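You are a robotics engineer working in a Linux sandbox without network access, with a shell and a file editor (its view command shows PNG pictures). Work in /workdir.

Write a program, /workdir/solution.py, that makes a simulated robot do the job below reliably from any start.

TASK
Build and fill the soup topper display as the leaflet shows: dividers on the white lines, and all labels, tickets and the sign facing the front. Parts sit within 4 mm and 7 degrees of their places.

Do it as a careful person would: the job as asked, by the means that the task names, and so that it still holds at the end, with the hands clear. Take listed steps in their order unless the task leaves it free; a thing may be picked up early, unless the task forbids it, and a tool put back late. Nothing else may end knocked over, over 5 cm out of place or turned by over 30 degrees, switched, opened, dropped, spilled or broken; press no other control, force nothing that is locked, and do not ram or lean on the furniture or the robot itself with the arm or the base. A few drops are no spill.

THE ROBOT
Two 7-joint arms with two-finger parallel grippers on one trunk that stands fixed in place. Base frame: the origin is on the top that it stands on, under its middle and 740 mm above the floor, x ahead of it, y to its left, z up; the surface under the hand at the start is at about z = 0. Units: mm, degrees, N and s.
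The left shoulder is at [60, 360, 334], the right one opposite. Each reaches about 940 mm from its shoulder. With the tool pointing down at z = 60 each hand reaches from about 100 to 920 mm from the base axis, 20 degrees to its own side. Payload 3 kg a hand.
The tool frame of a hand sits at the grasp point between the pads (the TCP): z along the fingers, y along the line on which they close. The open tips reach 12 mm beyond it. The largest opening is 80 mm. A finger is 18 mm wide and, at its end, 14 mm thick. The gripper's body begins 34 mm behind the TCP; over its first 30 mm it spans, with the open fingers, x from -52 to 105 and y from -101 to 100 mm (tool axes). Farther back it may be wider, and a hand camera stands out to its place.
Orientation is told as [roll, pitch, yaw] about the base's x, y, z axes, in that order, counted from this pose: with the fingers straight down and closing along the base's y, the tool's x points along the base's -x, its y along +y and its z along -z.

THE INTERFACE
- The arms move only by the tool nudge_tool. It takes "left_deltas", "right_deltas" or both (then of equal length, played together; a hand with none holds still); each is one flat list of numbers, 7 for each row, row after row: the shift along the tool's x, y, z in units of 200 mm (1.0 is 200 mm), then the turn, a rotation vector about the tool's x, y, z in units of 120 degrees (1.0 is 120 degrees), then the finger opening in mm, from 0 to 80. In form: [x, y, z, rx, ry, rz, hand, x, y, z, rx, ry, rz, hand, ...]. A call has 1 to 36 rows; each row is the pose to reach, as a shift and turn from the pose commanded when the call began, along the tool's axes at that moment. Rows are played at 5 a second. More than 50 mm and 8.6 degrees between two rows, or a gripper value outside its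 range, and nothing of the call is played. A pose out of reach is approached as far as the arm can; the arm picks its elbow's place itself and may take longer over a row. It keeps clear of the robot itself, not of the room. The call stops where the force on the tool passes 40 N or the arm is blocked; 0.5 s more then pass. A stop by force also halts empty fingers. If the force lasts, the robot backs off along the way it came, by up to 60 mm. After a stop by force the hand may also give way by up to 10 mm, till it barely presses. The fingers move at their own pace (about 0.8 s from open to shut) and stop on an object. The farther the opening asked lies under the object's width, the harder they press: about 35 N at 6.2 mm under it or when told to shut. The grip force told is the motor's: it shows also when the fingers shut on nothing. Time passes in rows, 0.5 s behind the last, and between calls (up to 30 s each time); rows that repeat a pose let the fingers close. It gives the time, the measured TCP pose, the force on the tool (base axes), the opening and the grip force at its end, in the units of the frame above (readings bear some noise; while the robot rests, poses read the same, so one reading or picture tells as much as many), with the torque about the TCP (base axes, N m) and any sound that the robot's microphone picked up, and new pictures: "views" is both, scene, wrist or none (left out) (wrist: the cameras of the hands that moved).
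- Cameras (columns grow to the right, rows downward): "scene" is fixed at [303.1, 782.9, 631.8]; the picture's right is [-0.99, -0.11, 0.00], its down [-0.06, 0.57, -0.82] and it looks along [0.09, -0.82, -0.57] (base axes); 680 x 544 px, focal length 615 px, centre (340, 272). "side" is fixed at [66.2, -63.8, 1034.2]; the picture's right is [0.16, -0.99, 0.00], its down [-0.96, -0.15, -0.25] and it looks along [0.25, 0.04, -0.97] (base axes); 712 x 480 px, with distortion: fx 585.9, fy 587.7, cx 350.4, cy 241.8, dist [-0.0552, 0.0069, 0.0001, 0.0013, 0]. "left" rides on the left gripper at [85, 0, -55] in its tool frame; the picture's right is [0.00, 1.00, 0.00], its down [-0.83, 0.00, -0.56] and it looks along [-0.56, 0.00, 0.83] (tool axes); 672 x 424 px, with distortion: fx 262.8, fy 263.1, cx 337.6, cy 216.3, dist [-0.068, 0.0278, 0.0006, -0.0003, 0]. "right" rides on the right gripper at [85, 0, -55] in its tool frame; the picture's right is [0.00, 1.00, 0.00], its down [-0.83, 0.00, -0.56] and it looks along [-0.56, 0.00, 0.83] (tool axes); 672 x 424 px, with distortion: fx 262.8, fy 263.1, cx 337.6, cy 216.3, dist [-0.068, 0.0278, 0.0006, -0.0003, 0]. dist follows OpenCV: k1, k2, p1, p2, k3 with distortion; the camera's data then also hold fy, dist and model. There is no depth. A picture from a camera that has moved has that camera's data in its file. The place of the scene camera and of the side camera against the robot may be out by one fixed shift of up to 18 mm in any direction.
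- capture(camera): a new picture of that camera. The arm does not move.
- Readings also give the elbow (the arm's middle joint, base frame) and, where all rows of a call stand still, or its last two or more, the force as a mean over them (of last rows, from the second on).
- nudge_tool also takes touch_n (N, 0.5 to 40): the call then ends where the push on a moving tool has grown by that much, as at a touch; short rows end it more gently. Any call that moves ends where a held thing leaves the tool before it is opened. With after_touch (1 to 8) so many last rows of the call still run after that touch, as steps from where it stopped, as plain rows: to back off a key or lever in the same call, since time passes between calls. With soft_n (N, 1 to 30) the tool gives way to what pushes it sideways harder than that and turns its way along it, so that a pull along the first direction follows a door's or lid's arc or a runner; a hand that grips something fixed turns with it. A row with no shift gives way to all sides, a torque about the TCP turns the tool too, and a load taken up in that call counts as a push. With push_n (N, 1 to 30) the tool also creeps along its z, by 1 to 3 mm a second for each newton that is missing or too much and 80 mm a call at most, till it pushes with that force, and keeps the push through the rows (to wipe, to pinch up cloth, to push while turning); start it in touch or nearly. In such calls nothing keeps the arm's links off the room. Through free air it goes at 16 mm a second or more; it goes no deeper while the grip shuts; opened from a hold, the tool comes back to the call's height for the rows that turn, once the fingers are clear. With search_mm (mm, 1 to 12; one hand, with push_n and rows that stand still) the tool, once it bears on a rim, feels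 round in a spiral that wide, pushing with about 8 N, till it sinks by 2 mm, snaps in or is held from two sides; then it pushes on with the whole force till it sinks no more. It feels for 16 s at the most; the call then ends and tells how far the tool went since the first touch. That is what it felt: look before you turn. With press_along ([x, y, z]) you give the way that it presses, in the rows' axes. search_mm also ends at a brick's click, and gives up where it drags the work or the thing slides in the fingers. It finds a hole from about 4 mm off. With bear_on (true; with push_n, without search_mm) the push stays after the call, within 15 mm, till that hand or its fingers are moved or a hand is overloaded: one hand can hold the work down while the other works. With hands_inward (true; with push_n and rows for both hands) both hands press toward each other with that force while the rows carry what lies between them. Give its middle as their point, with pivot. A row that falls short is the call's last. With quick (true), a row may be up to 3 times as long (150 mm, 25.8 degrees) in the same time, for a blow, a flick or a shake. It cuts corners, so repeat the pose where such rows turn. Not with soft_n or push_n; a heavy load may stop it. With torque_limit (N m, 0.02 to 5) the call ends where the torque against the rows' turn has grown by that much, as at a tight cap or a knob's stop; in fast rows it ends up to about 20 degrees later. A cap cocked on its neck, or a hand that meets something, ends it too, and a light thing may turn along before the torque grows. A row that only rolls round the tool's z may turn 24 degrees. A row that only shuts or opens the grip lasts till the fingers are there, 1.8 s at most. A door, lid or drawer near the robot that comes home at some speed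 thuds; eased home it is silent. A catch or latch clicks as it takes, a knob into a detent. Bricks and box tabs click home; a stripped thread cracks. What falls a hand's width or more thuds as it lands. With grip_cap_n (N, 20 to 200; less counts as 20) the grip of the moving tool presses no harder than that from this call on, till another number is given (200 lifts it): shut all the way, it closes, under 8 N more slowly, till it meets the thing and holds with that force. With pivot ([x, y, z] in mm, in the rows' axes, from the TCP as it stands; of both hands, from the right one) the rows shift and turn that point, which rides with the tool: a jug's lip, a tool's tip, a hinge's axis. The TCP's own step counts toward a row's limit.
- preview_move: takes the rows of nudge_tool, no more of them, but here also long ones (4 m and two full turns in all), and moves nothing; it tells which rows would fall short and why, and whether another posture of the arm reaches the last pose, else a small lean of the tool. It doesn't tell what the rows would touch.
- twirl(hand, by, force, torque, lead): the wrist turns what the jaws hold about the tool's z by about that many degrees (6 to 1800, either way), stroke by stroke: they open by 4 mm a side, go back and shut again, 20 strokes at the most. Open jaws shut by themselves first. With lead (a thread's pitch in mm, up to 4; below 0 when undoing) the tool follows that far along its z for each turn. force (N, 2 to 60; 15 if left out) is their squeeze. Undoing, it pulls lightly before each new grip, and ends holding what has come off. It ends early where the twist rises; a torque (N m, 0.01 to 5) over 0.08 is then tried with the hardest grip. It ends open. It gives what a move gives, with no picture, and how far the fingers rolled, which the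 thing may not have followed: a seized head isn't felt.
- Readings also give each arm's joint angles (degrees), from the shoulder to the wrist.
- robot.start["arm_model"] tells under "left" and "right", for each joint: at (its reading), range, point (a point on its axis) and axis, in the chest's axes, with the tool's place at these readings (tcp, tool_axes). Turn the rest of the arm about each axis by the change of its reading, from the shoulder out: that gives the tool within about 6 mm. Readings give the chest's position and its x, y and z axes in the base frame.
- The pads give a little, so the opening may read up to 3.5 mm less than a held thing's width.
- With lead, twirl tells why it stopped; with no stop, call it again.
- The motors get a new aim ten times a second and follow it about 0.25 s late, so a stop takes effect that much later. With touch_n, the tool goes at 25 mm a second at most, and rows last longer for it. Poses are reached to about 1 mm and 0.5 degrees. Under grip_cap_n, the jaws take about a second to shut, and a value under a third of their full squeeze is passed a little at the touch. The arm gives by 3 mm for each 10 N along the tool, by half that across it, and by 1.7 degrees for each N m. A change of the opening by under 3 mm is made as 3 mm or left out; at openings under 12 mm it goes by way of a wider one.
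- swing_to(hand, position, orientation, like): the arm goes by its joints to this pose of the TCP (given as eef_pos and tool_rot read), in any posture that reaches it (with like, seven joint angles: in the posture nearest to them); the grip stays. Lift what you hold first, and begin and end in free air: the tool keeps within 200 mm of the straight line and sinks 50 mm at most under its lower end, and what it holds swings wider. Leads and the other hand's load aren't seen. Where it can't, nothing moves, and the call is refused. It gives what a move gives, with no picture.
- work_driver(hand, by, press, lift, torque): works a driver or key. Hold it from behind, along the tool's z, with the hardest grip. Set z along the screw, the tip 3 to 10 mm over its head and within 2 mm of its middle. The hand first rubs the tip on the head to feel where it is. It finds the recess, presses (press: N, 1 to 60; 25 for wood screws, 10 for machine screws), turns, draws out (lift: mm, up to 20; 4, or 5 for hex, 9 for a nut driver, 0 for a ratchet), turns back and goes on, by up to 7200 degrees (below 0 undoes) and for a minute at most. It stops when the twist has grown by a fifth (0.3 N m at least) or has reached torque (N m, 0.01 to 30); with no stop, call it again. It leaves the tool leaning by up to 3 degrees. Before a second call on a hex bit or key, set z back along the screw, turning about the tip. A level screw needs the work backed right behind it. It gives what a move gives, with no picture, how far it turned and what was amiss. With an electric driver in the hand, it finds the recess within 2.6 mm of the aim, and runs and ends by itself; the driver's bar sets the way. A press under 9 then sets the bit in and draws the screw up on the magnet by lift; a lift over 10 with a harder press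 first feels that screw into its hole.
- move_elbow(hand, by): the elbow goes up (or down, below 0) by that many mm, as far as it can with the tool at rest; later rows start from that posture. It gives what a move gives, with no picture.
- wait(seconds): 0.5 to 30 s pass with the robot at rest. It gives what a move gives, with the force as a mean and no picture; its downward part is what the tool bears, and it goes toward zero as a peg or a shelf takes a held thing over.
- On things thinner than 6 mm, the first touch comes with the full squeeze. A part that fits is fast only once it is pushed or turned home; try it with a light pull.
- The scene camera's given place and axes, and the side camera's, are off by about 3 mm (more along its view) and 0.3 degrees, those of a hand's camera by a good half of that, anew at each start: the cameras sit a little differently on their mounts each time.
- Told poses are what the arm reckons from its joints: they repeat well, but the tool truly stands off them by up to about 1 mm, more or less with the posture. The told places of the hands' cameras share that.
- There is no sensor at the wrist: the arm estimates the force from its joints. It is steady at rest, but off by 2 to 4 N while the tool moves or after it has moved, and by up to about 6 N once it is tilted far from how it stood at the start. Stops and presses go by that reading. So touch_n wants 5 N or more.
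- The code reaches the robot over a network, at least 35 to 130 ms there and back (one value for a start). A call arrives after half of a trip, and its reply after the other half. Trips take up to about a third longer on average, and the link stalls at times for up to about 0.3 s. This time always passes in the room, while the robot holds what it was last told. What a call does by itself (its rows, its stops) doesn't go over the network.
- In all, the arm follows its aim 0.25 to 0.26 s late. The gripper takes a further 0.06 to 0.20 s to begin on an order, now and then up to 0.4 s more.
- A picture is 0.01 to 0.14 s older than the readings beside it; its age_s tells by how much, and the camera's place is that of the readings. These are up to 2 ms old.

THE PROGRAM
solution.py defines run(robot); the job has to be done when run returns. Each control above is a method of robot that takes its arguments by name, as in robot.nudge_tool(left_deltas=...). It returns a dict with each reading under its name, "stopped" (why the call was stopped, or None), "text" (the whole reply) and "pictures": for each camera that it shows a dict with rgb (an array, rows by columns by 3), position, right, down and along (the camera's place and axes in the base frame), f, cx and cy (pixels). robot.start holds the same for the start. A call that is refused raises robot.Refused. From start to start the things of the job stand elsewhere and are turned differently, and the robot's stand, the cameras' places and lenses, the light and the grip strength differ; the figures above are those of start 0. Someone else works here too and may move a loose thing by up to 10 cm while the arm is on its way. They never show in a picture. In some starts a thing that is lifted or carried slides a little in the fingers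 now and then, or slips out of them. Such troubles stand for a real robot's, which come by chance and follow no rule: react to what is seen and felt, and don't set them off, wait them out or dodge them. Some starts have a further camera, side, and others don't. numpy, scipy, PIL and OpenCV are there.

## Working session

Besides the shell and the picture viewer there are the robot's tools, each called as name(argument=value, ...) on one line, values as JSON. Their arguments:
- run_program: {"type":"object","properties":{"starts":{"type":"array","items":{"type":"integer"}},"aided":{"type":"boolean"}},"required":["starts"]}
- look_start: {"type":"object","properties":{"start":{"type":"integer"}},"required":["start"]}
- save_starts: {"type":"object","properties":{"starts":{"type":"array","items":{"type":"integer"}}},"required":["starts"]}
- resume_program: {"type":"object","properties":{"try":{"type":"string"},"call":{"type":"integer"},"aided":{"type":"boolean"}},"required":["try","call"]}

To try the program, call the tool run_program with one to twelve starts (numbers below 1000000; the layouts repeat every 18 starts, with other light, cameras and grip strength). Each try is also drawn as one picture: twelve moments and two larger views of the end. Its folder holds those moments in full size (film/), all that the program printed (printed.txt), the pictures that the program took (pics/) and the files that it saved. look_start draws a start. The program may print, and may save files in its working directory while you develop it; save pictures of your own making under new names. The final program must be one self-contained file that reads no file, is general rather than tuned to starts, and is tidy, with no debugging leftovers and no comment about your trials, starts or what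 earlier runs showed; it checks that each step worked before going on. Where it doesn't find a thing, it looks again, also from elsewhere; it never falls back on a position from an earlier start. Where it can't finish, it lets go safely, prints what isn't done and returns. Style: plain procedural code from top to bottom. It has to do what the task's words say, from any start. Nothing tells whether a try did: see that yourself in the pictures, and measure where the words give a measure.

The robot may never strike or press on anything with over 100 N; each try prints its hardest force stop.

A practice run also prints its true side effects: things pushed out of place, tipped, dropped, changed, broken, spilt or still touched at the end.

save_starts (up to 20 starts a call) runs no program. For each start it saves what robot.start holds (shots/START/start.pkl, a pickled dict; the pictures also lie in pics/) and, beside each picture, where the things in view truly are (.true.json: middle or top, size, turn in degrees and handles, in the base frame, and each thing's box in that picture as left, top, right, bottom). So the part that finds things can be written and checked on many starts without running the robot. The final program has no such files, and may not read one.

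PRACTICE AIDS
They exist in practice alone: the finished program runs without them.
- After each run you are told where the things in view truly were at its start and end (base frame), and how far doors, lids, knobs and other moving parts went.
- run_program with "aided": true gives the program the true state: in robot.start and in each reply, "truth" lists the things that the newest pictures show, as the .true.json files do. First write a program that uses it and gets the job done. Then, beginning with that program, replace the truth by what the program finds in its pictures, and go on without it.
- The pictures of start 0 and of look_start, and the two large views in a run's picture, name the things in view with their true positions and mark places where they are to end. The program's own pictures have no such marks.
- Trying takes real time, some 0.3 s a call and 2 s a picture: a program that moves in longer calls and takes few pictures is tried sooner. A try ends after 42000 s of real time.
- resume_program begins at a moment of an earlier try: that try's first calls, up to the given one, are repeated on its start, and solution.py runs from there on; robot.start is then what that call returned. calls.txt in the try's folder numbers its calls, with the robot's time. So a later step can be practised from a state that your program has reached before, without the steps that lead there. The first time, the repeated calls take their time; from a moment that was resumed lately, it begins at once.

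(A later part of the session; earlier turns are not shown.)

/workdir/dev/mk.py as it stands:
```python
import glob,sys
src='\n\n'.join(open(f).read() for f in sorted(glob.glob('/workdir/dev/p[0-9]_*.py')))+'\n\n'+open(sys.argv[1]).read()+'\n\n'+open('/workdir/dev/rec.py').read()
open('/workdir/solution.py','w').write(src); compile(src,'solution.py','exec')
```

```bash
cd /workdir && cat dev/rec.py dev/build.py mk.py dev/off.py dev/dry.py dev/ed.py dev/lg.sh; ls; ls runs* 2>/dev/null | head
```

```text
# development only: records every call of a try
import pickle as _pickle, time as _time
class _Rec:
    def __init__(s, robot):
        s._r=robot; s.start=robot.start; s.Refused=robot.Refused; s._f=open('rec.pkl','wb'); s.n=0; s.truth=robot.start.get('truth'); s._put('start',{},robot.start)
    def _put(s,name,kw,r):
        if isinstance(r,dict) and r.get('pictures'):
            r=dict(r); r['pictures']={k:{**p,'rgb':cv2.imencode('.png',p['rgb'],[cv2.IMWRITE_PNG_COMPRESSION,1])[1]} for k,p in r['pictures'].items()}
        _pickle.dump((name,kw,r),s._f); s._f.flush()
    def __getattr__(s,name):
        def call(**kw):
            try: r=getattr(s._r,name)(**kw)
            except s.Refused as e:
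                s._put(name,kw,'refused: '+str(e)); log('REFUSED',name,str(e)[:200]); raise
            s.n+=1
            if r.get('truth'): s.truth=r['truth']
            s._put(name,kw,r)
            if r.get('stopped'): log('   stop:',r['stopped'][:150])
            for l in r['text'].split('\n'):
                if name!='preview_move' and ('reach' in l or 'hear' in l or 'sound' in l.lower()): log('   text:',l[:200])
            return r
        return call
_log=[None,None]
def log(*a):
    if _log[0] is None: _log[0]=open('log.txt','w')
    a=[np.round(x,1).tolist() if isinstance(x,(np.ndarray,float)) else x for x in a]
    print('[%d]'%(_log[1].n if _log[1] else 0),*a,file=_log[0],flush=True)
_run=run
def run(robot):
    import traceback
    _log[1]=_Rec(robot); t=_time.process_time()
    try: _run(_log[1])
    except Exception:
        log(traceback.format_exc()); print(traceback.format_exc()[-400:])
    log('cpu',_time.process_time()-t)
def yaw(p): return float(np.degrees(np.arctan2(p[1,0],p[0,0])))
def vec(T): return np.r_[T[:3,3],Rotation.from_matrix(T[:3,:3]).as_rotvec(degrees=True)]
def err(cell,thing,pose):
    T=getattr(cell.robot,'truth',None) or []; w=thing.name.split(); c=apply(pose,thing.kind.middle)
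    T=[t for t in T if w[0] in t['name'] and w[-1] in t['name']]
    if not T: return ''
    t=min(T,key=lambda t:np.linalg.norm(t['centre']-c)); d=wrap(yaw(pose)-t['yaw']-90)
    if thing.kind is DIVIDER: d=wrap(2*d)/2
    return 'ERR %s %.1f tilt %.1f/%s'%(np.round(c-t['centre'],1).tolist(),d,np.degrees(np.arccos(min(1,pose[2,2]))),t['tilt'])
def _snap(name):
    f=globals()[name]
    def g(cell,view,thing,*a,**k):
        ix=lambda t:None if t is None else [o is t for o in cell.things].index(True)
        st=dict(things=[(t.name,t.pose,ix(t.on),t.place,t.hand,t.in_tool,t.grip and dict(vars(t.grip)),{q:getattr(t,q) for q in ('taken',) if hasattr(t,q)}) for t in cell.things],thing=ix(thing),
                correction=dict(cell.correction),grey=dict(cell.grey),hand=view.hand,bench=cell.bench_middle,args=(a,k))
        _log[1]._put('snap:'+name,st,None)
        return f(cell,view,thing,*a,**k)
    globals()[name]=g
for _n in ('locate','locate_load'): _snap(_n)
import glob,sys
src='\n\n'.join(open(f).read() for f in sorted(glob.glob('/workdir/dev/p[0-9]_*.py')))
if 'final' in sys.argv: src='\n'.join(l for l in src.split('\n') if not l.rstrip().endswith('#dev'))
else: src+='\n\n'+open('/workdir/dev/rec.py').read()
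open('/workdir/solution.py','w').write(src); compile(src,'solution.py','exec'); print(len(src.split('\n')),'lines')
import sys,time; sys.path.insert(0,'/workdir/dev')
import glob as _g
for _f in sorted(_g.glob('/workdir/dev/p[0-9]_*.py')): exec(compile(open(_f).read(),_f,'exec'))
from load import load
from cam import truth
def mkcell(start):
    cell=SimpleNamespace(readings=start,grey={},correction={h:np.eye(4) for h in SIDE},mount={},opening={'left':80,'right':80},shoulder={'left':np.array([60,360,334.]),'right':np.array([60,-360,334.])})
    for h in SIDE: cell.mount[h]=np.linalg.inv(tool_now(cell,h))@told_camera(start['pictures'][h])
    cell.base,cell.block,cell.leaflet=new_thing('base',BASE),new_thing('block',BLOCK),new_thing('leaflet',LEAFLET)
    cell.things=[cell.base,cell.block,cell.leaflet,new_thing('mast',MAST,np.eye(4))]+[new_thing('foot',ARM_FOOT,frame((60,y,0))) for y in (360,-360)]
    return cell
def views_of(cell,R):
    V=[]
    for n,kw,r in R:
        if n=='capture': V.append(make_view(cell,kw['camera'],r['pictures'][kw['camera']])); V[-1].truth=r.get('truth')
        elif isinstance(r,dict) and 'left_eef_pos' in r: cell.readings=r
    return V
def yaw(p): return float(np.degrees(np.arctan2(p[1,0],p[0,0])))
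def draw(cell,v,things=None,z=2,allc=False):
    im=cv2.resize(np.clip((v.rgb*v.gain)[...,::-1]*125,0,255).astype(np.uint8),None,fx=z,fy=z,interpolation=cv2.INTER_CUBIC)
    for t in things or others(cell):
        P=t.kind.cloud if t.kind.colour is None else outline(cell,v,t,t.pose)[:,:3]
        for a in project(v,apply(t.pose,P)):
            if abs(a).max()<2000: cv2.circle(im,tuple(np.int32(((a+.5)*z-.5)*16)),12,(255,255,0),-1,cv2.LINE_AA,4)
    return im[::-1,::-1]
def log(*a):
    if VERB: print(*[np.round(x,1).tolist() if isinstance(x,(np.ndarray,float)) else x for x in a])
VERB=False
_src=open('/workdir/dev/rec.py').read(); exec(_src[_src.index('def vec'):_src.index('def _snap')])
KINDS={'base':BASE,'block':BLOCK,'leaflet':LEAFLET,'mast':MAST,'arm foot':ARM_FOOT,'divider':DIVIDER,'sign':SIGN,**PRODUCTS,**{c+' ticket':k for c,k in TICKETS.items()}}
def snaps(run,which=None):
    """yields (call number, function, cell, view, thing) as they stood when the function was called"""
    R=load(run); n=0; start=R[0][2]; rd=start; pic={}; tr=None
    for name,kw,r in R[1:]:
        if name.startswith('snap:'):
            if which and name[5:]!=which: continue
            cell=new_cell(SimpleNamespace(start=start,truth=tr)); cell.readings=rd
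            cell.correction,cell.grey,cell.bench_middle=kw['correction'],kw['grey'],kw['bench']
            cell.things=[new_thing(t[0],KINDS[t[0]],t[1]) for t in kw['things']]
            for th,t in zip(cell.things,kw['things']):
                th.on=None if t[2] is None else cell.things[t[2]]; th.place,th.hand,th.in_tool,th.grip=t[3:7]; th.grip=Record(**th.grip) if isinstance(th.grip,dict) else th.grip
                for q,v in t[7].items(): setattr(th,q,v)
            cell.base,cell.block,cell.leaflet=cell.things[:3]; cell.args=kw['args']
            yield n,name[5:],cell,make_view(cell,kw['hand'],pic[kw['hand']]),cell.things[kw['thing']]
        elif isinstance(r,dict):
            n+=1; tr=r.get('truth') or tr
            if name=='capture': pic.update(r['pictures'])
            elif 'left_eef_pos' in r: rd=r
def crop(im,view,pts,z=2,m=40):
    H,W=im.shape[:2]; p=(project(view,pts)+.5)*z; p=np.c_[W-p[:,0],H-p[:,1]]
    a=np.clip(np.int32(p.min(0)-m),0,None); b=np.int32(p.max(0)+m); return im[a[1]:b[1],a[0]:b[0]]
def sheet(name,ims,cols):
    H=max(i.shape[0] for i in ims);W=max(i.shape[1] for i in ims)
    o=np.zeros(((len(ims)+cols-1)//cols*H,cols*W,3),np.uint8)
    for k,i in enumerate(ims): o[k//cols*H:k//cols*H+i.shape[0],k%cols*W:k%cols*W+i.shape[1]]=i
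    cv2.imwrite('/workdir/view/'+name+'.png',o)
# planner dry run: perfect perception, no physics, rough IK
import off; from off import *
import cam
from scipy.spatial.transform import Rotation as Rot
def fk(m,q):
    T=np.eye(4); ax=[];pt=[]
    for a,p,d in zip(m['axis'],m['point'],np.subtract(q,m['at'])):
        a=np.array(a);p=np.array(p); ax.append(T[:3,:3]@a); pt.append(apply(T,p))
        M=np.eye(4); M[:3,:3]=Rot.from_rotvec(a*d,degrees=True).as_matrix(); M[:3,3]=p-M[:3,:3]@p; T=T@M
    E=np.eye(4); E[:3,:3]=np.array(m['tool_axes']).T; E[:3,3]=m['tcp']; return T@E,np.array(ax),np.array(pt)
def ik(m,q,goal):
    goal=frame((0,0,-334))@goal; lo,hi=np.array(m['range']).T; q=np.array(q,float)
    for it in range(25):
        T,ax,pt=fk(m,q); e=np.r_[goal[:3,3]-T[:3,3],200*Rot.from_matrix(goal[:3,:3]@T[:3,:3].T).as_rotvec()]
        if np.linalg.norm(e)<.5 and it>2: return q,True
        J=np.c_[np.cross(ax,T[:3,3]-pt),200*ax].T; P=J.T@np.linalg.inv(J@J.T+30*np.eye(6))
        g=np.cross(ax,pt[3]-pt)[:,2]*(np.arange(7)<3)/1500-np.radians(np.maximum(0,q-hi+12)-np.maximum(0,lo+12-q))
        q=np.clip(q+np.degrees(np.clip(P@e+(np.eye(7)-P@J)@g*(it<3),-.3,.3)),lo,hi)
    return q,np.linalg.norm(e)<4
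class Fake:
    class Refused(Exception): pass
    def __init__(s,k): s.start=cam.start(k); s.r=dict(s.start); s.truth=None; s.n=0; s.cell=None
    def play(s,kw):
        h='left' if 'left_deltas' in kw else 'right'; T=tool_at([*s.r[h+'_eef_pos'],*s.r[h+'_tool_rot']]); q=s.r[h+'_joint angles']; bad=[]
        for k,row in enumerate(np.reshape(kw[h+'_deltas'],(-1,7))):
            L=np.eye(4); L[:3,3]=row[:3]*200; L[:3,:3]=Rot.from_rotvec(row[3:6]*120,degrees=True).as_matrix(); G=T@L
            q,ok=ik(s.start['arm_model'][h],q,G)
            if not ok: bad.append((k,np.int32(q).tolist()))
        return h,G,q,row[6],bad
    def preview_move(s,**kw):
        bad=s.play(kw)[4]; return {'text':'fall short %s'%bad[:1] if bad else 'ok'}
    def nudge_tool(s,**kw):
        h,G,q,w,bad=s.play(kw); s.n+=1
        if bad: print('   (out of reach',h,np.int32(G[:3,3]),bad[0],')')
        if 'grip_cap_n' in kw: s.w=s.plan.grip.width
        elif w>0: s.w=0
        s.r={**s.r,h+'_eef_pos':G[:3,3],h+'_tool_rot':Rot.from_matrix((G@DOWN)[:3,:3]).as_euler('xyz',degrees=True),h+'_joint angles':q,h+'_grip_width':max(w,s.w),'stopped':None}
        return s.r
def setup(cell,k):
    T=cam.truth(k); P=lambda t:frame((*t['centre'][:2],0),(0,0,t['yaw']+90)); get=lambda w:[t for t in T if w in t['name']]
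    d=get('divider'); base=get('display base') or [{'centre':[{0:368}.get(k,0),8],'yaw':-90}]
    put(cell,cell.base,frame((*BASES[k],0))); cell.bench_middle=np.array(BASES[k],float)
    put(cell,cell.block,frame((*np.mean([t['centre'][:2] for t in d],0),0),(0,0,d[0]['yaw']+90))); put(cell,cell.leaflet,P(get('leaflet')[0]))
    for n in PRODUCTS:
        for th,t in zip([x for x in cell.things if x.name==n],get(n.split()[0])): put(cell,th,P(t))
    parts=[(new_thing('divider',DIVIDER),frame((0,y,BLOCK_TOP))) for y in RAILS]+[(new_thing('sign',SIGN),frame((STAND_X,0,BLOCK_TOP)))]
    parts+=[(new_thing(c+' ticket',TICKETS[c]),frame((HOLDER_X,y,BLOCK_TOP))) for c,y in (('yellow',63),('green',0),('red',-63))]
    for th,pl in parts: th.on,th.place=cell.block,pl; put(cell,th,cell.block.pose@pl); cell.things.append(th)
    cell.stocked=True; cell.calibrated=dict.fromkeys(SIDE,True)
    for th in cell.things:
        if th.pose is None: print('   (no truth for',th.name,')'); put(cell,th,frame((BASES[k][0]+200,BASES[k][1]-450,0)))
    return True
import json,os
BASES={}
for k in range(18):
    b=[t for t in cam.truth(k) if 'display base' in t['name']]
    BASES[k]=b[0]['centre'][:2] if b else None
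BASES.update({int(k):v for k,v in json.load(open('/workdir/dev/bases.json')).items()} if os.path.exists('/workdir/dev/bases.json') else {})
if __name__=='__main__':
  off.VERB='v' in sys.argv
  for k in [int(a) for a in sys.argv[1:] if a!='v']:
    R=Fake(k); R.w=0; t0=time.time(); out=[]
    if BASES[k] is None: print(k,'no base'); continue
    off.first_look=lambda c,s:[]; off.find_all=lambda c,v:setup(c,k); off.look=lambda c,h:None
    for n in ('locate','locate_load','locate_carrier'): setattr(off,n,lambda *a,**kw:None)
    off.check_around=lambda *a:True
    def pk(cell,plan,f=pick_up):
        R.plan=plan; out.append('%s%s%s/%d%s'%(plan.hand[0].upper(),plan.thing.name[:3],'' if np.linalg.norm(plan.goal[:2,3]-cell.base.pose[:2,3])<110 else '>aside',round(plan.take[2][4]),'e' if plan.grip.width==32 else '')); return f(cell,plan)
    off.pick_up=pk
    def rc(cell,*a): out.append('SETBACK(%s)'%sys.exc_info()[1]); return recover(cell,*a)
    off.recover=rc
    try: off.run(R)
    except Exception: import traceback; traceback.print_exc()
    print(k,' '.join(out),'%ds'%(time.time()-t0),flush=True)
def sub(f,a,b,n=1):
    s=open('/workdir/dev/'+f).read(); assert s.count(a)>=1,(f,a); assert n==0 or s.count(a)==n,(f,a,s.count(a)); open('/workdir/dev/'+f,'w').write(s.replace(a,b))
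def func(f,name,new):
    import re
    s=open('/workdir/dev/'+f).read(); m=re.search(r'^def '+name+r'\(.*?(?=^\S|\Z)',s[s.index('def '+name+'('):],re.S|re.M); a=s.index('def '+name+'(')
    body=s[a:]; k=re.search(r'\n\n\n(?=\S)',body); end=a+k.start() if k else len(s.rstrip('\n'))
    open('/workdir/dev/'+f,'w').write(s[:a]+new.strip('\n')+s[end:])
#!/bin/bash
grep -v "stop: stopped in row.*changed by as much\|move ended\|calibration view" /workdir/runs/$1/log.txt | sed 's/-0\.0\b/0/g; s/\b0\.0\b/0/g; s/, /,/g; s/  */ /g' | cut -c1-${2:-200}
dev
pics
runs
shots
solution.py
start0
view
002_start0
003_start14
004_start14
005_start14
006_start1
006_start12
006_start3
006_start6
006_start7
006_start9cat: mk.py: No such file or directory
```

```bash
cd /workdir && ls runs runs/012_start7 runs/012_start0 dev; cat dev/mk.py dev/load.py dev/t15.py; bash dev/lg.sh 012_start7 | head -70
```

```text
dev:
__pycache__
bases.json
build.py
calls.py
cam.py
col.py
dims.py
dims2.py
dry.py
e1.py
ed.py
ik.pkl
ikdata.py
ikfit.py
leaf.py
lg.sh
lib.py
load.py
m14.pkl
mk.py
mont.py
off.py
old
ortho.py
p0_head.py
p1_geom.py
p2_shapes.py
p3_move.py
p4_see.py
p5_room.py
p6_find.py
p7_plan.py
p8_do.py
posture.py
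rec.py
replay.py
sol_012.py
t1.py
t10.py
t11.py
t12.py
t13.py
t14.py
t15.py
t16.py
t17.py
t18.py
t19.py
t2.py
t20.py
t21.py
t22.py
t23.py
t3.py
t4.py
t5.py
t6.py
t7.py
t8.py
t9.py
tile.py
x_survey.py

runs:
002_start0
003_start14
004_start14
005_start14
006_start1
006_start12
006_start3
006_start6
006_start7
006_start9
007_start14
007_start15
007_start17
007_start2
007_start4
007_start5
008_start0
008_start7
009_start0
009_start12
009_start7
010_start0
010_start7
010_start9
011_start16
011_start8
012_start0
012_start12
012_start16
012_start7
012_start8
012_start9
013_start16
014_start7

runs/012_start0:
calls.txt
film
film.png
log.txt
pics
printed.txt
rec.pkl
solution.py

runs/012_start7:
calls.txt
film
film.png
log.txt
pics
printed.txt
rec.pkl
solution.py
import glob,sys
src='\n\n'.join(open(f).read() for f in sorted(glob.glob('/workdir/dev/p[0-9]_*.py')))+'\n\n'+open(sys.argv[1]).read()+'\n\n'+open('/workdir/dev/rec.py').read()
open('/workdir/solution.py','w').write(src); compile(src,'solution.py','exec')
import pickle, cv2, glob
def load(run,pics=True):
    if not run.startswith('/'): run=glob.glob('/workdir/runs/'+run)[0]
    f=open(run+'/rec.pkl','rb'); out=[]
    while True:
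        try: n,kw,r=pickle.load(f)
        except (EOFError,pickle.UnpicklingError): return out
        if pics and isinstance(r,dict):
            for p in (r.get('pictures') or {}).values(): p['rgb']=cv2.imdecode(p['rgb'],1)
        out.append((n,kw,r))
# overlay the pose as taken (no fit) on in-hand pictures:  RUN:call ...
from off import *
ims=[]
for a in sys.argv[1:]:
  run,c=a.split(':')
  for n,f,cell,v,t in snaps(run):
    if n!=int(c): continue
    z=6; im=cv2.resize(np.clip((v.rgb*v.gain)[...,::-1]*110,0,255).astype(np.uint8),None,fx=z,fy=z,interpolation=cv2.INTER_CUBIC)
    pose=v.tool@t.taken if f=='locate_load' else t.on.pose@t.place
    if f=='locate': locate_carrier(cell,v,t.on); pose=t.on.pose@t.place
    for th,p,col in ((t,pose,(255,0,255)),(cell.base,cell.base.pose,(255,255,0))):
        e=outline(cell,v,th,p)
        for q in project(v,apply(p,e[:,:3])): cv2.circle(im,tuple(np.int32(((q+.5)*z-.5)*16)),26,col,-1,cv2.LINE_AA,4)
    ims.append(crop(im[::-1,::-1].copy(),v,apply(pose,t.kind.cloud),z,170)[:950,:480]); break
sheet('a',ims,len(ims))
[13] found base [419.3,11.0,0.8] -0.1
[13] found leaflet [668.7,90.1,-2.8] 1.6
[13] found block [400.6,240.9,3.1] -13.0
[13] tickets [[0,0.41,0],[0,0.12,0.57],[0.64,0,0]]
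[13] found herb carton [542.2,-174.9,0] 176.0 match 0.9 2564
[13] found herb carton [211.8,-274.0,0] 165.0 match 0.9 2441
[13] found crouton carton [313.9,-280.9,0] -98.0 match 0.9 4888
[13] found crouton carton [246.5,-65.3,0] -18.0 match 0.9 3689
[13] found chili bottle [311.7,-162.9,0] -22.0 match 0.9 2073
[13] found chili bottle [461.6,-258.9,0] 149.0 match 0.8 1541
[13] STEP divider [0,72.0] 23.8
[13] try divider right [386.4,179.5,41.0,0,0,-13.0] [419.4,83.0,43.0,0,0,-0.1] cost 4.8 room 3.6
[27] calibrated right [1.5,-0.62,-0.67,0.05,0.2,-0.18] [418.0,8.1,0] [0,-0.1,0,0,0.1,0.2,0,-0.1,-0.1,0,0.1,-0.2,0.1,0.1,-0.1,0,-0.1,0.2]
[30] block [399.8,239.4,0] -13.0 support 0.99 swell -0.14
[30] divider [386.3,177.7,9.9] -13.0 support 1.0 ERR [0.3,-0.2,-0.1] 0 tilt 0.2/0
[33] gripped 4.0 37.6 [-1.5,-2.3,2.0]
[37] base [418.0,7.8,-0.3] -0.1 support 0.82 swell -0.14
[37] held divider 0.87 0.98 [0,-0.3,0,-0.1,0,0] [0,-0.3,-0.2,-0.1,-0.5,0] ERR [0.7,-0.3,-0.6] 0.4 tilt 0.3/0 ERR [0.8,-0.3,-0.4] 0.4 tilt 0.4/0
[37] off aim [-0.2,-0.5,0.8,0.4,0.3,0.4]
[39] lowered: short 0.3 lateral [0,0.3] [-1.3,0,2.8] 4.0
[42] base [418.0,7.8,-0.4] -0.1 support 0.90 swell -0.12
[42] divider [418.8,80.0,11.4] -0.1 support 1.0 ERR [1.8,0,-0.6] -0.1 tilt 0.1/0
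[42] misfit divider 0.7 0.1
[42] STEP divider [0,24.0] 78.4
[42] try divider right [395.1,219.0,41.0,0,0,-13.0] [418.1,31.8,42.6,0,0.1,-0.1] cost 0 room 8.1
[45] block [399.9,239.8,0] -13.0 support 0.97 swell -0.23
[45] divider [395.7,219.2,10.2] -12.9 support 1.0 ERR [0.6,0.2,0.2] 0.1 tilt 0.2/0
[48] gripped 4.0 38.3 [-1.4,-0.9,1.3]
[52] base [418.2,7.5,0] -0.1 support 0.87 swell -0.16
[52] held divider 0.84 0.86 [0.4,-0.4,0,-0.2,0,0.2] [0.1,-0.4,0.2,-0.3,-0.3,0.1] ERR [0.5,-0.2,0.8] 0.1 tilt 0.5/1 ERR [0.8,-0.1,0.5] 0.1 tilt 0.4/1
[52] off aim [-0.6,-0.2,-0.6,0.3,-0.4,0.2]
[54] lowered: short 0.2 lateral [0.2,0.1] [0.8,0.4,3.0] 4.0
[57] base [418.0,7.8,0] -0.1 support 0.94 swell -0.16
[57] divider [419.1,32.0,11.9] -0.2 support 1.0 ERR [1.2,0,-0.1] -0.2 tilt 0.1/0
[57] misfit divider 1.1 0.2
[57] STEP divider [0,-36.0] 101.9
[57] try divider right [404.7,260.3,41.0,0,0,-13.0] [418.0,-28.2,43.0,0,0,-0.1] cost 6.9 room 8.1
[60] block [400.2,240.3,0] -13.0 support 1.00 swell -0.43
[60] divider [405.6,260.6,9.9] -13.0 support 1.0 ERR [1.6,-0.5,-0.1] 0 tilt 0.2/0
[63] gripped 4.0 37.8 [-0.9,1.7,0.3]
[68] base [418.0,7.5,0.2] -0.1 support 0.93 swell -0.14
[68] held divider 0.87 0.96 [0.3,-0.3,0,-0.1,0,0.3] [0.4,-0.3,-0.4,-0.2,-0.4,0.3] ERR [0.3,-1.0,-0.3] 0.4 tilt 0.2/0 ERR [0.2,-1.0,0.1] 0.4 tilt 0.6/0
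[68] off aim [-0.8,0.4,0.5,0.1,0.7,-0.6]
[70] base [418.2,7.9,0.3] -0.1 support 0.95 swell -0.14
[70] held divider 0.95 0.95 [0,0,0,0,0,0] [-0.1,0,0.1,0,0,0] ERR [0.3,0,0.4] -0.2 tilt 0.3/1 ERR [0.4,0,0.3] -0.2 tilt 0.3/1
[70] off aim [0,0.4,-0.1,0.1,0,-0.1]
[72] lowered: short 0.5 lateral [1.0,-0.4] [-1.0,-0.5,1.7] 4.0
[75] base [418.0,8.0,0] -0.1 support 0.98 swell -0.16
[75] divider [419.4,-28.0,11.7] 0.3 support 1.0 ERR [1.5,0,-0.3] 0.3 tilt 0.1/0
[75] misfit divider 1.4 0.4
[75] STEP divider [0,-72.0] 129.5
[75] try divider left [414.4,301.6,41.0,0,0,-13.0] [418.0,-64.1,42.9,0.1,0.1,-0.1] cost 15.1 room 6.6
[89] calibrated left [1.28,0.81,-1.34,-0.12,-0.11,-0.2] [417.7,8.5,0] [0.2,0.1,0.1,0,0,-0.1,0.1,-0.1,-0.1,-0.3,0.2,-0.1,0.2,-0.1,0,-0.2,-0.1,0]
[92] block [399.7,241.0,0] -13.0 support 0.99 swell -0.16
[92] divider [414.8,302.4,9.9] -12.9 support 1.0 ERR [0.8,0.2,-0.1] 0.1 tilt 0.4/0
[95] gripped 4.0 38.2 [-0.4,1.1,0.6]
[100] base [417.8,8.5,0.1] 0.1 support 0.90 swell -0.10
[100] held divider 0.84 0.94 [0.9,0,0,0,0,-0.2] [1.0,0,-0.3,0,-0.4,-0.1] ERR [-0.1,0.3,0.3] 0.2 tilt 0.3/0 ERR [-0.1,0.3,0.6] 0.2 tilt 0.2/0
[100] off aim [-2.1,0,0.6,-0.3,0.2,0.1]
[102] base [418.0,8.4,0.2] 0.1 support 0.90 swell -0.10
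[102] held divider 0.92 0.91 [0,0,0,0,0,0] [-0.1,0,0.2,-0.1,0,0] ERR [0.7,0.2,0.7] 0.2 tilt 0.3/1 ERR [0.8,0.2,0.6] 0.2 tilt 0.4/1
[102] off aim [0.5,0,-0.6,0.1,-0.1,0.1]
[104] lowered: short 0.4 lateral [-0.7,-0.3] [-0.8,2.9,1.1] 4.0
[107] base [417.5,8.3,0.2] 0 support 0.92 swell -0.06
[107] divider [418.0,-63.9,11.7] 0.3 support 1.0 ERR [1.1,0,-0.3] 0.3 tilt 0.2/0
[107] misfit divider 0.6 0.3
[107] STEP yellow ticket [-79.0,-6.0] 188.7
[107] try yellow ticket right [318.4,324.4,45.0,0,0,77.0] [338.6,2.2,47.3,0.1,0,90.0] cost 39.5 room 3.9
[112] block [400.0,240.2,0] -13.1 support 0.97 swell -0.26
[112] yellow ticket [318.8,324.0,10.0] -12.8 support 0.9 ERR [0.8,-0.1,0] 0.2 tilt 0.2/0
```

View /workdir/start0/pics/000_scene.png

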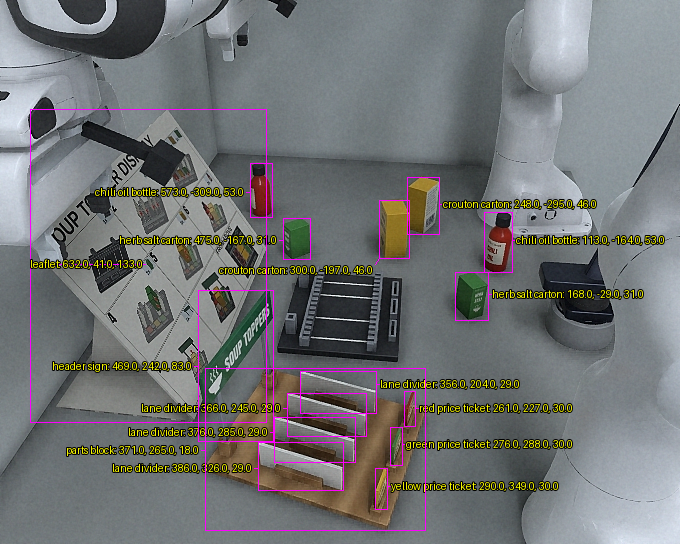

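```bash
cd /workdir && grep -n "search_mm" -B3 -A6 dev/e1.py | head -40; for r in 0 8 16 12 9; do echo "== $r"; bash dev/lg.sh 012_start$r 230 | grep -A7 -m2 "SLIP" | grep -v "try\|off aim" | head -12; done; cat dev/t7.py
```

```text
== 0
[54] SLIP divider [367.8,176.8,69.7] from [366.3,245.2,10.0]
[54] SETBACK the divider left the fingers
[64] truth [{'name': 'lane divider','centre': [386.0,327.0,29.0],'size': [4.0,104.0,38.0],'yaw': -104.0,'tilt': 0,'foot_top_z': [10.0,48.0]},{'name': 'lane divider','centre': [376.0,286.0,29.0],'size': [4.0,104.0,38.0],'yaw': -104
[64] block [370.3,266.3,0] -13.3 support 0.94 swell -0.26
[64] in its old seat? 0.2
[64] Traceback (most recent call last):
 File "solution.py",line 1495,in run
== 8
== 16
== 12
[291] SLIP sign [455.3,254.3,55.7] from [455.3,254.2,10.0]
[291] SETBACK the sign left the fingers
[300] truth [{'name': 'header sign','centre': [451.0,254.0,83.0],'size': [170.0,6.0,146.0],'yaw': -103.0,'tilt': 4,'foot_top_z': [10.0,156.0]}]
[300] block [359.9,276.1,0] -13.4 support 1.00 swell -0.26
[300] in its old seat? 0.4
[300] Traceback (most recent call last):
 File "solution.py",line 1495,in run
== 9
from off import *
VERB=True
import off; off.VERB=True
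first={}
for n,f,cell,v,t in snaps(sys.argv[1],sys.argv[2] if len(sys.argv)>2 else None):
    k=[o is t for o in cell.things].index(True)
    if f=='locate_load' and t.taken is None: t.taken=first.setdefault(k,t.in_tool)
    print(n,end=' '); t0=time.time()
    try: globals()[f](cell,v,t)
    except Setback as e: print(e)
print(time.time()-t0)
```

```bash
cd /workdir && grep -n "search_mm" -B3 -A4 runs/01[34]*/solution.py | head -30; for r in 8 16 9; do echo "== $r"; bash dev/lg.sh 012_start$r 200 | grep -B3 -A2 -m2 "SETBACK\|Traceback" | grep -v "try\|off aim" | head -14; done
```

```text
runs/013_start16/solution.py-7-        return r
runs/013_start16/solution.py-8-    for dx,dy in ((0,0),(1.5,1.5),(-2,0)):
runs/013_start16/solution.py-9-        nd([(dx,dy,0)]*2); nd([(0,0,k) for k in (2,4,6,8,10)],touch_n=7)
runs/013_start16/solution.py:10:        r=nd([(0,0,0)]*2,push_n=8,search_mm=4,views='wrist')
runs/013_start16/solution.py-11-        print([l for l in r['text'].split('\n') if not l.startswith(('left','right','chest','time'))][:2])
runs/013_start16/solution.py-12-        z=66-r['right_eef_pos'][2]; nd([(0,0,-z/2),(0,0,-z),(0,0,-z)])
== 8
[92] block [333.5,267.8,0] -13.1 support 1.00 swell -0.05
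[92] divider [348.0,329.3,10.1] -13.1 support 1.0 ERR [1.0,-0.7,0.1] -0.1 tilt 0.1/0
[93] text: left hand out of reach,approached as far as the arm can: row 2 (row 2: joint 4 at its end (1 is at the shoulder); short by 7.0 mm and 0 degrees)
[93] SETBACK the left hand was stopped
[95] preview: 14 left hand would fall short: row 6 (row 6: joint 4 at its end (1 is at the shoulder); short by 30.0 mm and 0 degrees; another posture of the arm reaches the last pose)
--
[255] held green ticket 0.76 0.76 [-0.4,0.1,0,0.1,0,0] [-0.3,0.1,0,0.1,-0.7,0] ERR [-1.7,-1.1,-1.1] -0.3 tilt 0.2/1 ERR [-1.8,-1.1,-1.1] -0.3 tilt 0.7/1
[257] lowered: short 8.7 lateral [-0.3,-0.1] [-1.3,-2.1,2.3] 31.3
[258] SETBACK the green ticket does not go into its seat
[261] block [334.5,268.4,0] -13.4 support 0.99 swell -0.18
[261] held green ticket 0.75 0.76 [-0.6,0.2,0,0.1,0,0] [-0.3,0.2,-0.1,0.2,-0.6,0] ERR [-2.2,0.8,-1.3] -0.4 tilt 0.4/1 ERR [-2.0,0.7,-1.1] -0.5 tilt 0.1/1
== 16
[286] held herb carton 0.91 0.96 [-1.2,-0.2,0,0,0,0] [-0.8,-0.1,-0.2,0,0.8,0] ERR [-5.7,-0.3,-1.3] 0.3 tilt 0.2/2 ERR [-5.0,-0.3,-1.1] 0.3 tilt 0.9/2
[288] lowered: short 12.0 lateral [-0.1,0.2] [2.2,-1.1,1.8] 27.2
[289] SETBACK the herb carton does not go into its seat
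[292] held herb carton 0.85 0.96 [-1.6,0.3,0,0,0,0] [-0.7,0,-0.5,-0.3,1.2,0] ERR [-5.2,-3.4,-1.3] 0 tilt 0.2/2 ERR [-4.1,-2.4,-0.8] 0 tilt 1.3/2
--
[361] held herb carton 0.96 0.96 [-0.9,-0.1,0,0,0,0] [-1.0,-0.1,0,-0.1,0.3,0] ERR [-6.4,0,-1.4] -0.1 tilt 0.5/2 ERR [-6.4,0,-1.5] -0.1 tilt 0.7/2
[363] lowered: short 12.0 lateral [0.8,-0.1] [3.4,-1.3,0.7] 27.2
[364] SETBACK the herb carton does not go into its seat
[364] SETBACK in putting back there is no room to set the herb carton down
[377] truth [{'name': 'herb salt carton','centre': [404.0,-95.0,39.0],'size': [28.0,40.0,62.0],'yaw': -90.0,'tilt': 74,'foot_top_z': [12.0,67.0]},{'name': 'herb salt carton','centre': [205.0,-215.0,31
== 9
[303] STEP sign [75.0,0] 482.5
[304] stop: stopped in row 13 (right hand): the arm was blocked (forearm on something outside); the commanded pose is now the measured one
[304] SETBACK the right hand was stopped on its way
[305] stop: stopped in row 3 (right hand): the arm was blocked; the commanded pose is now the measured one
[305] SETBACK the right hand was stopped on its way
[306] stop: stopped in row 3 (right hand): the arm was blocked (forearm on something outside); the commanded pose is now the measured one
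```

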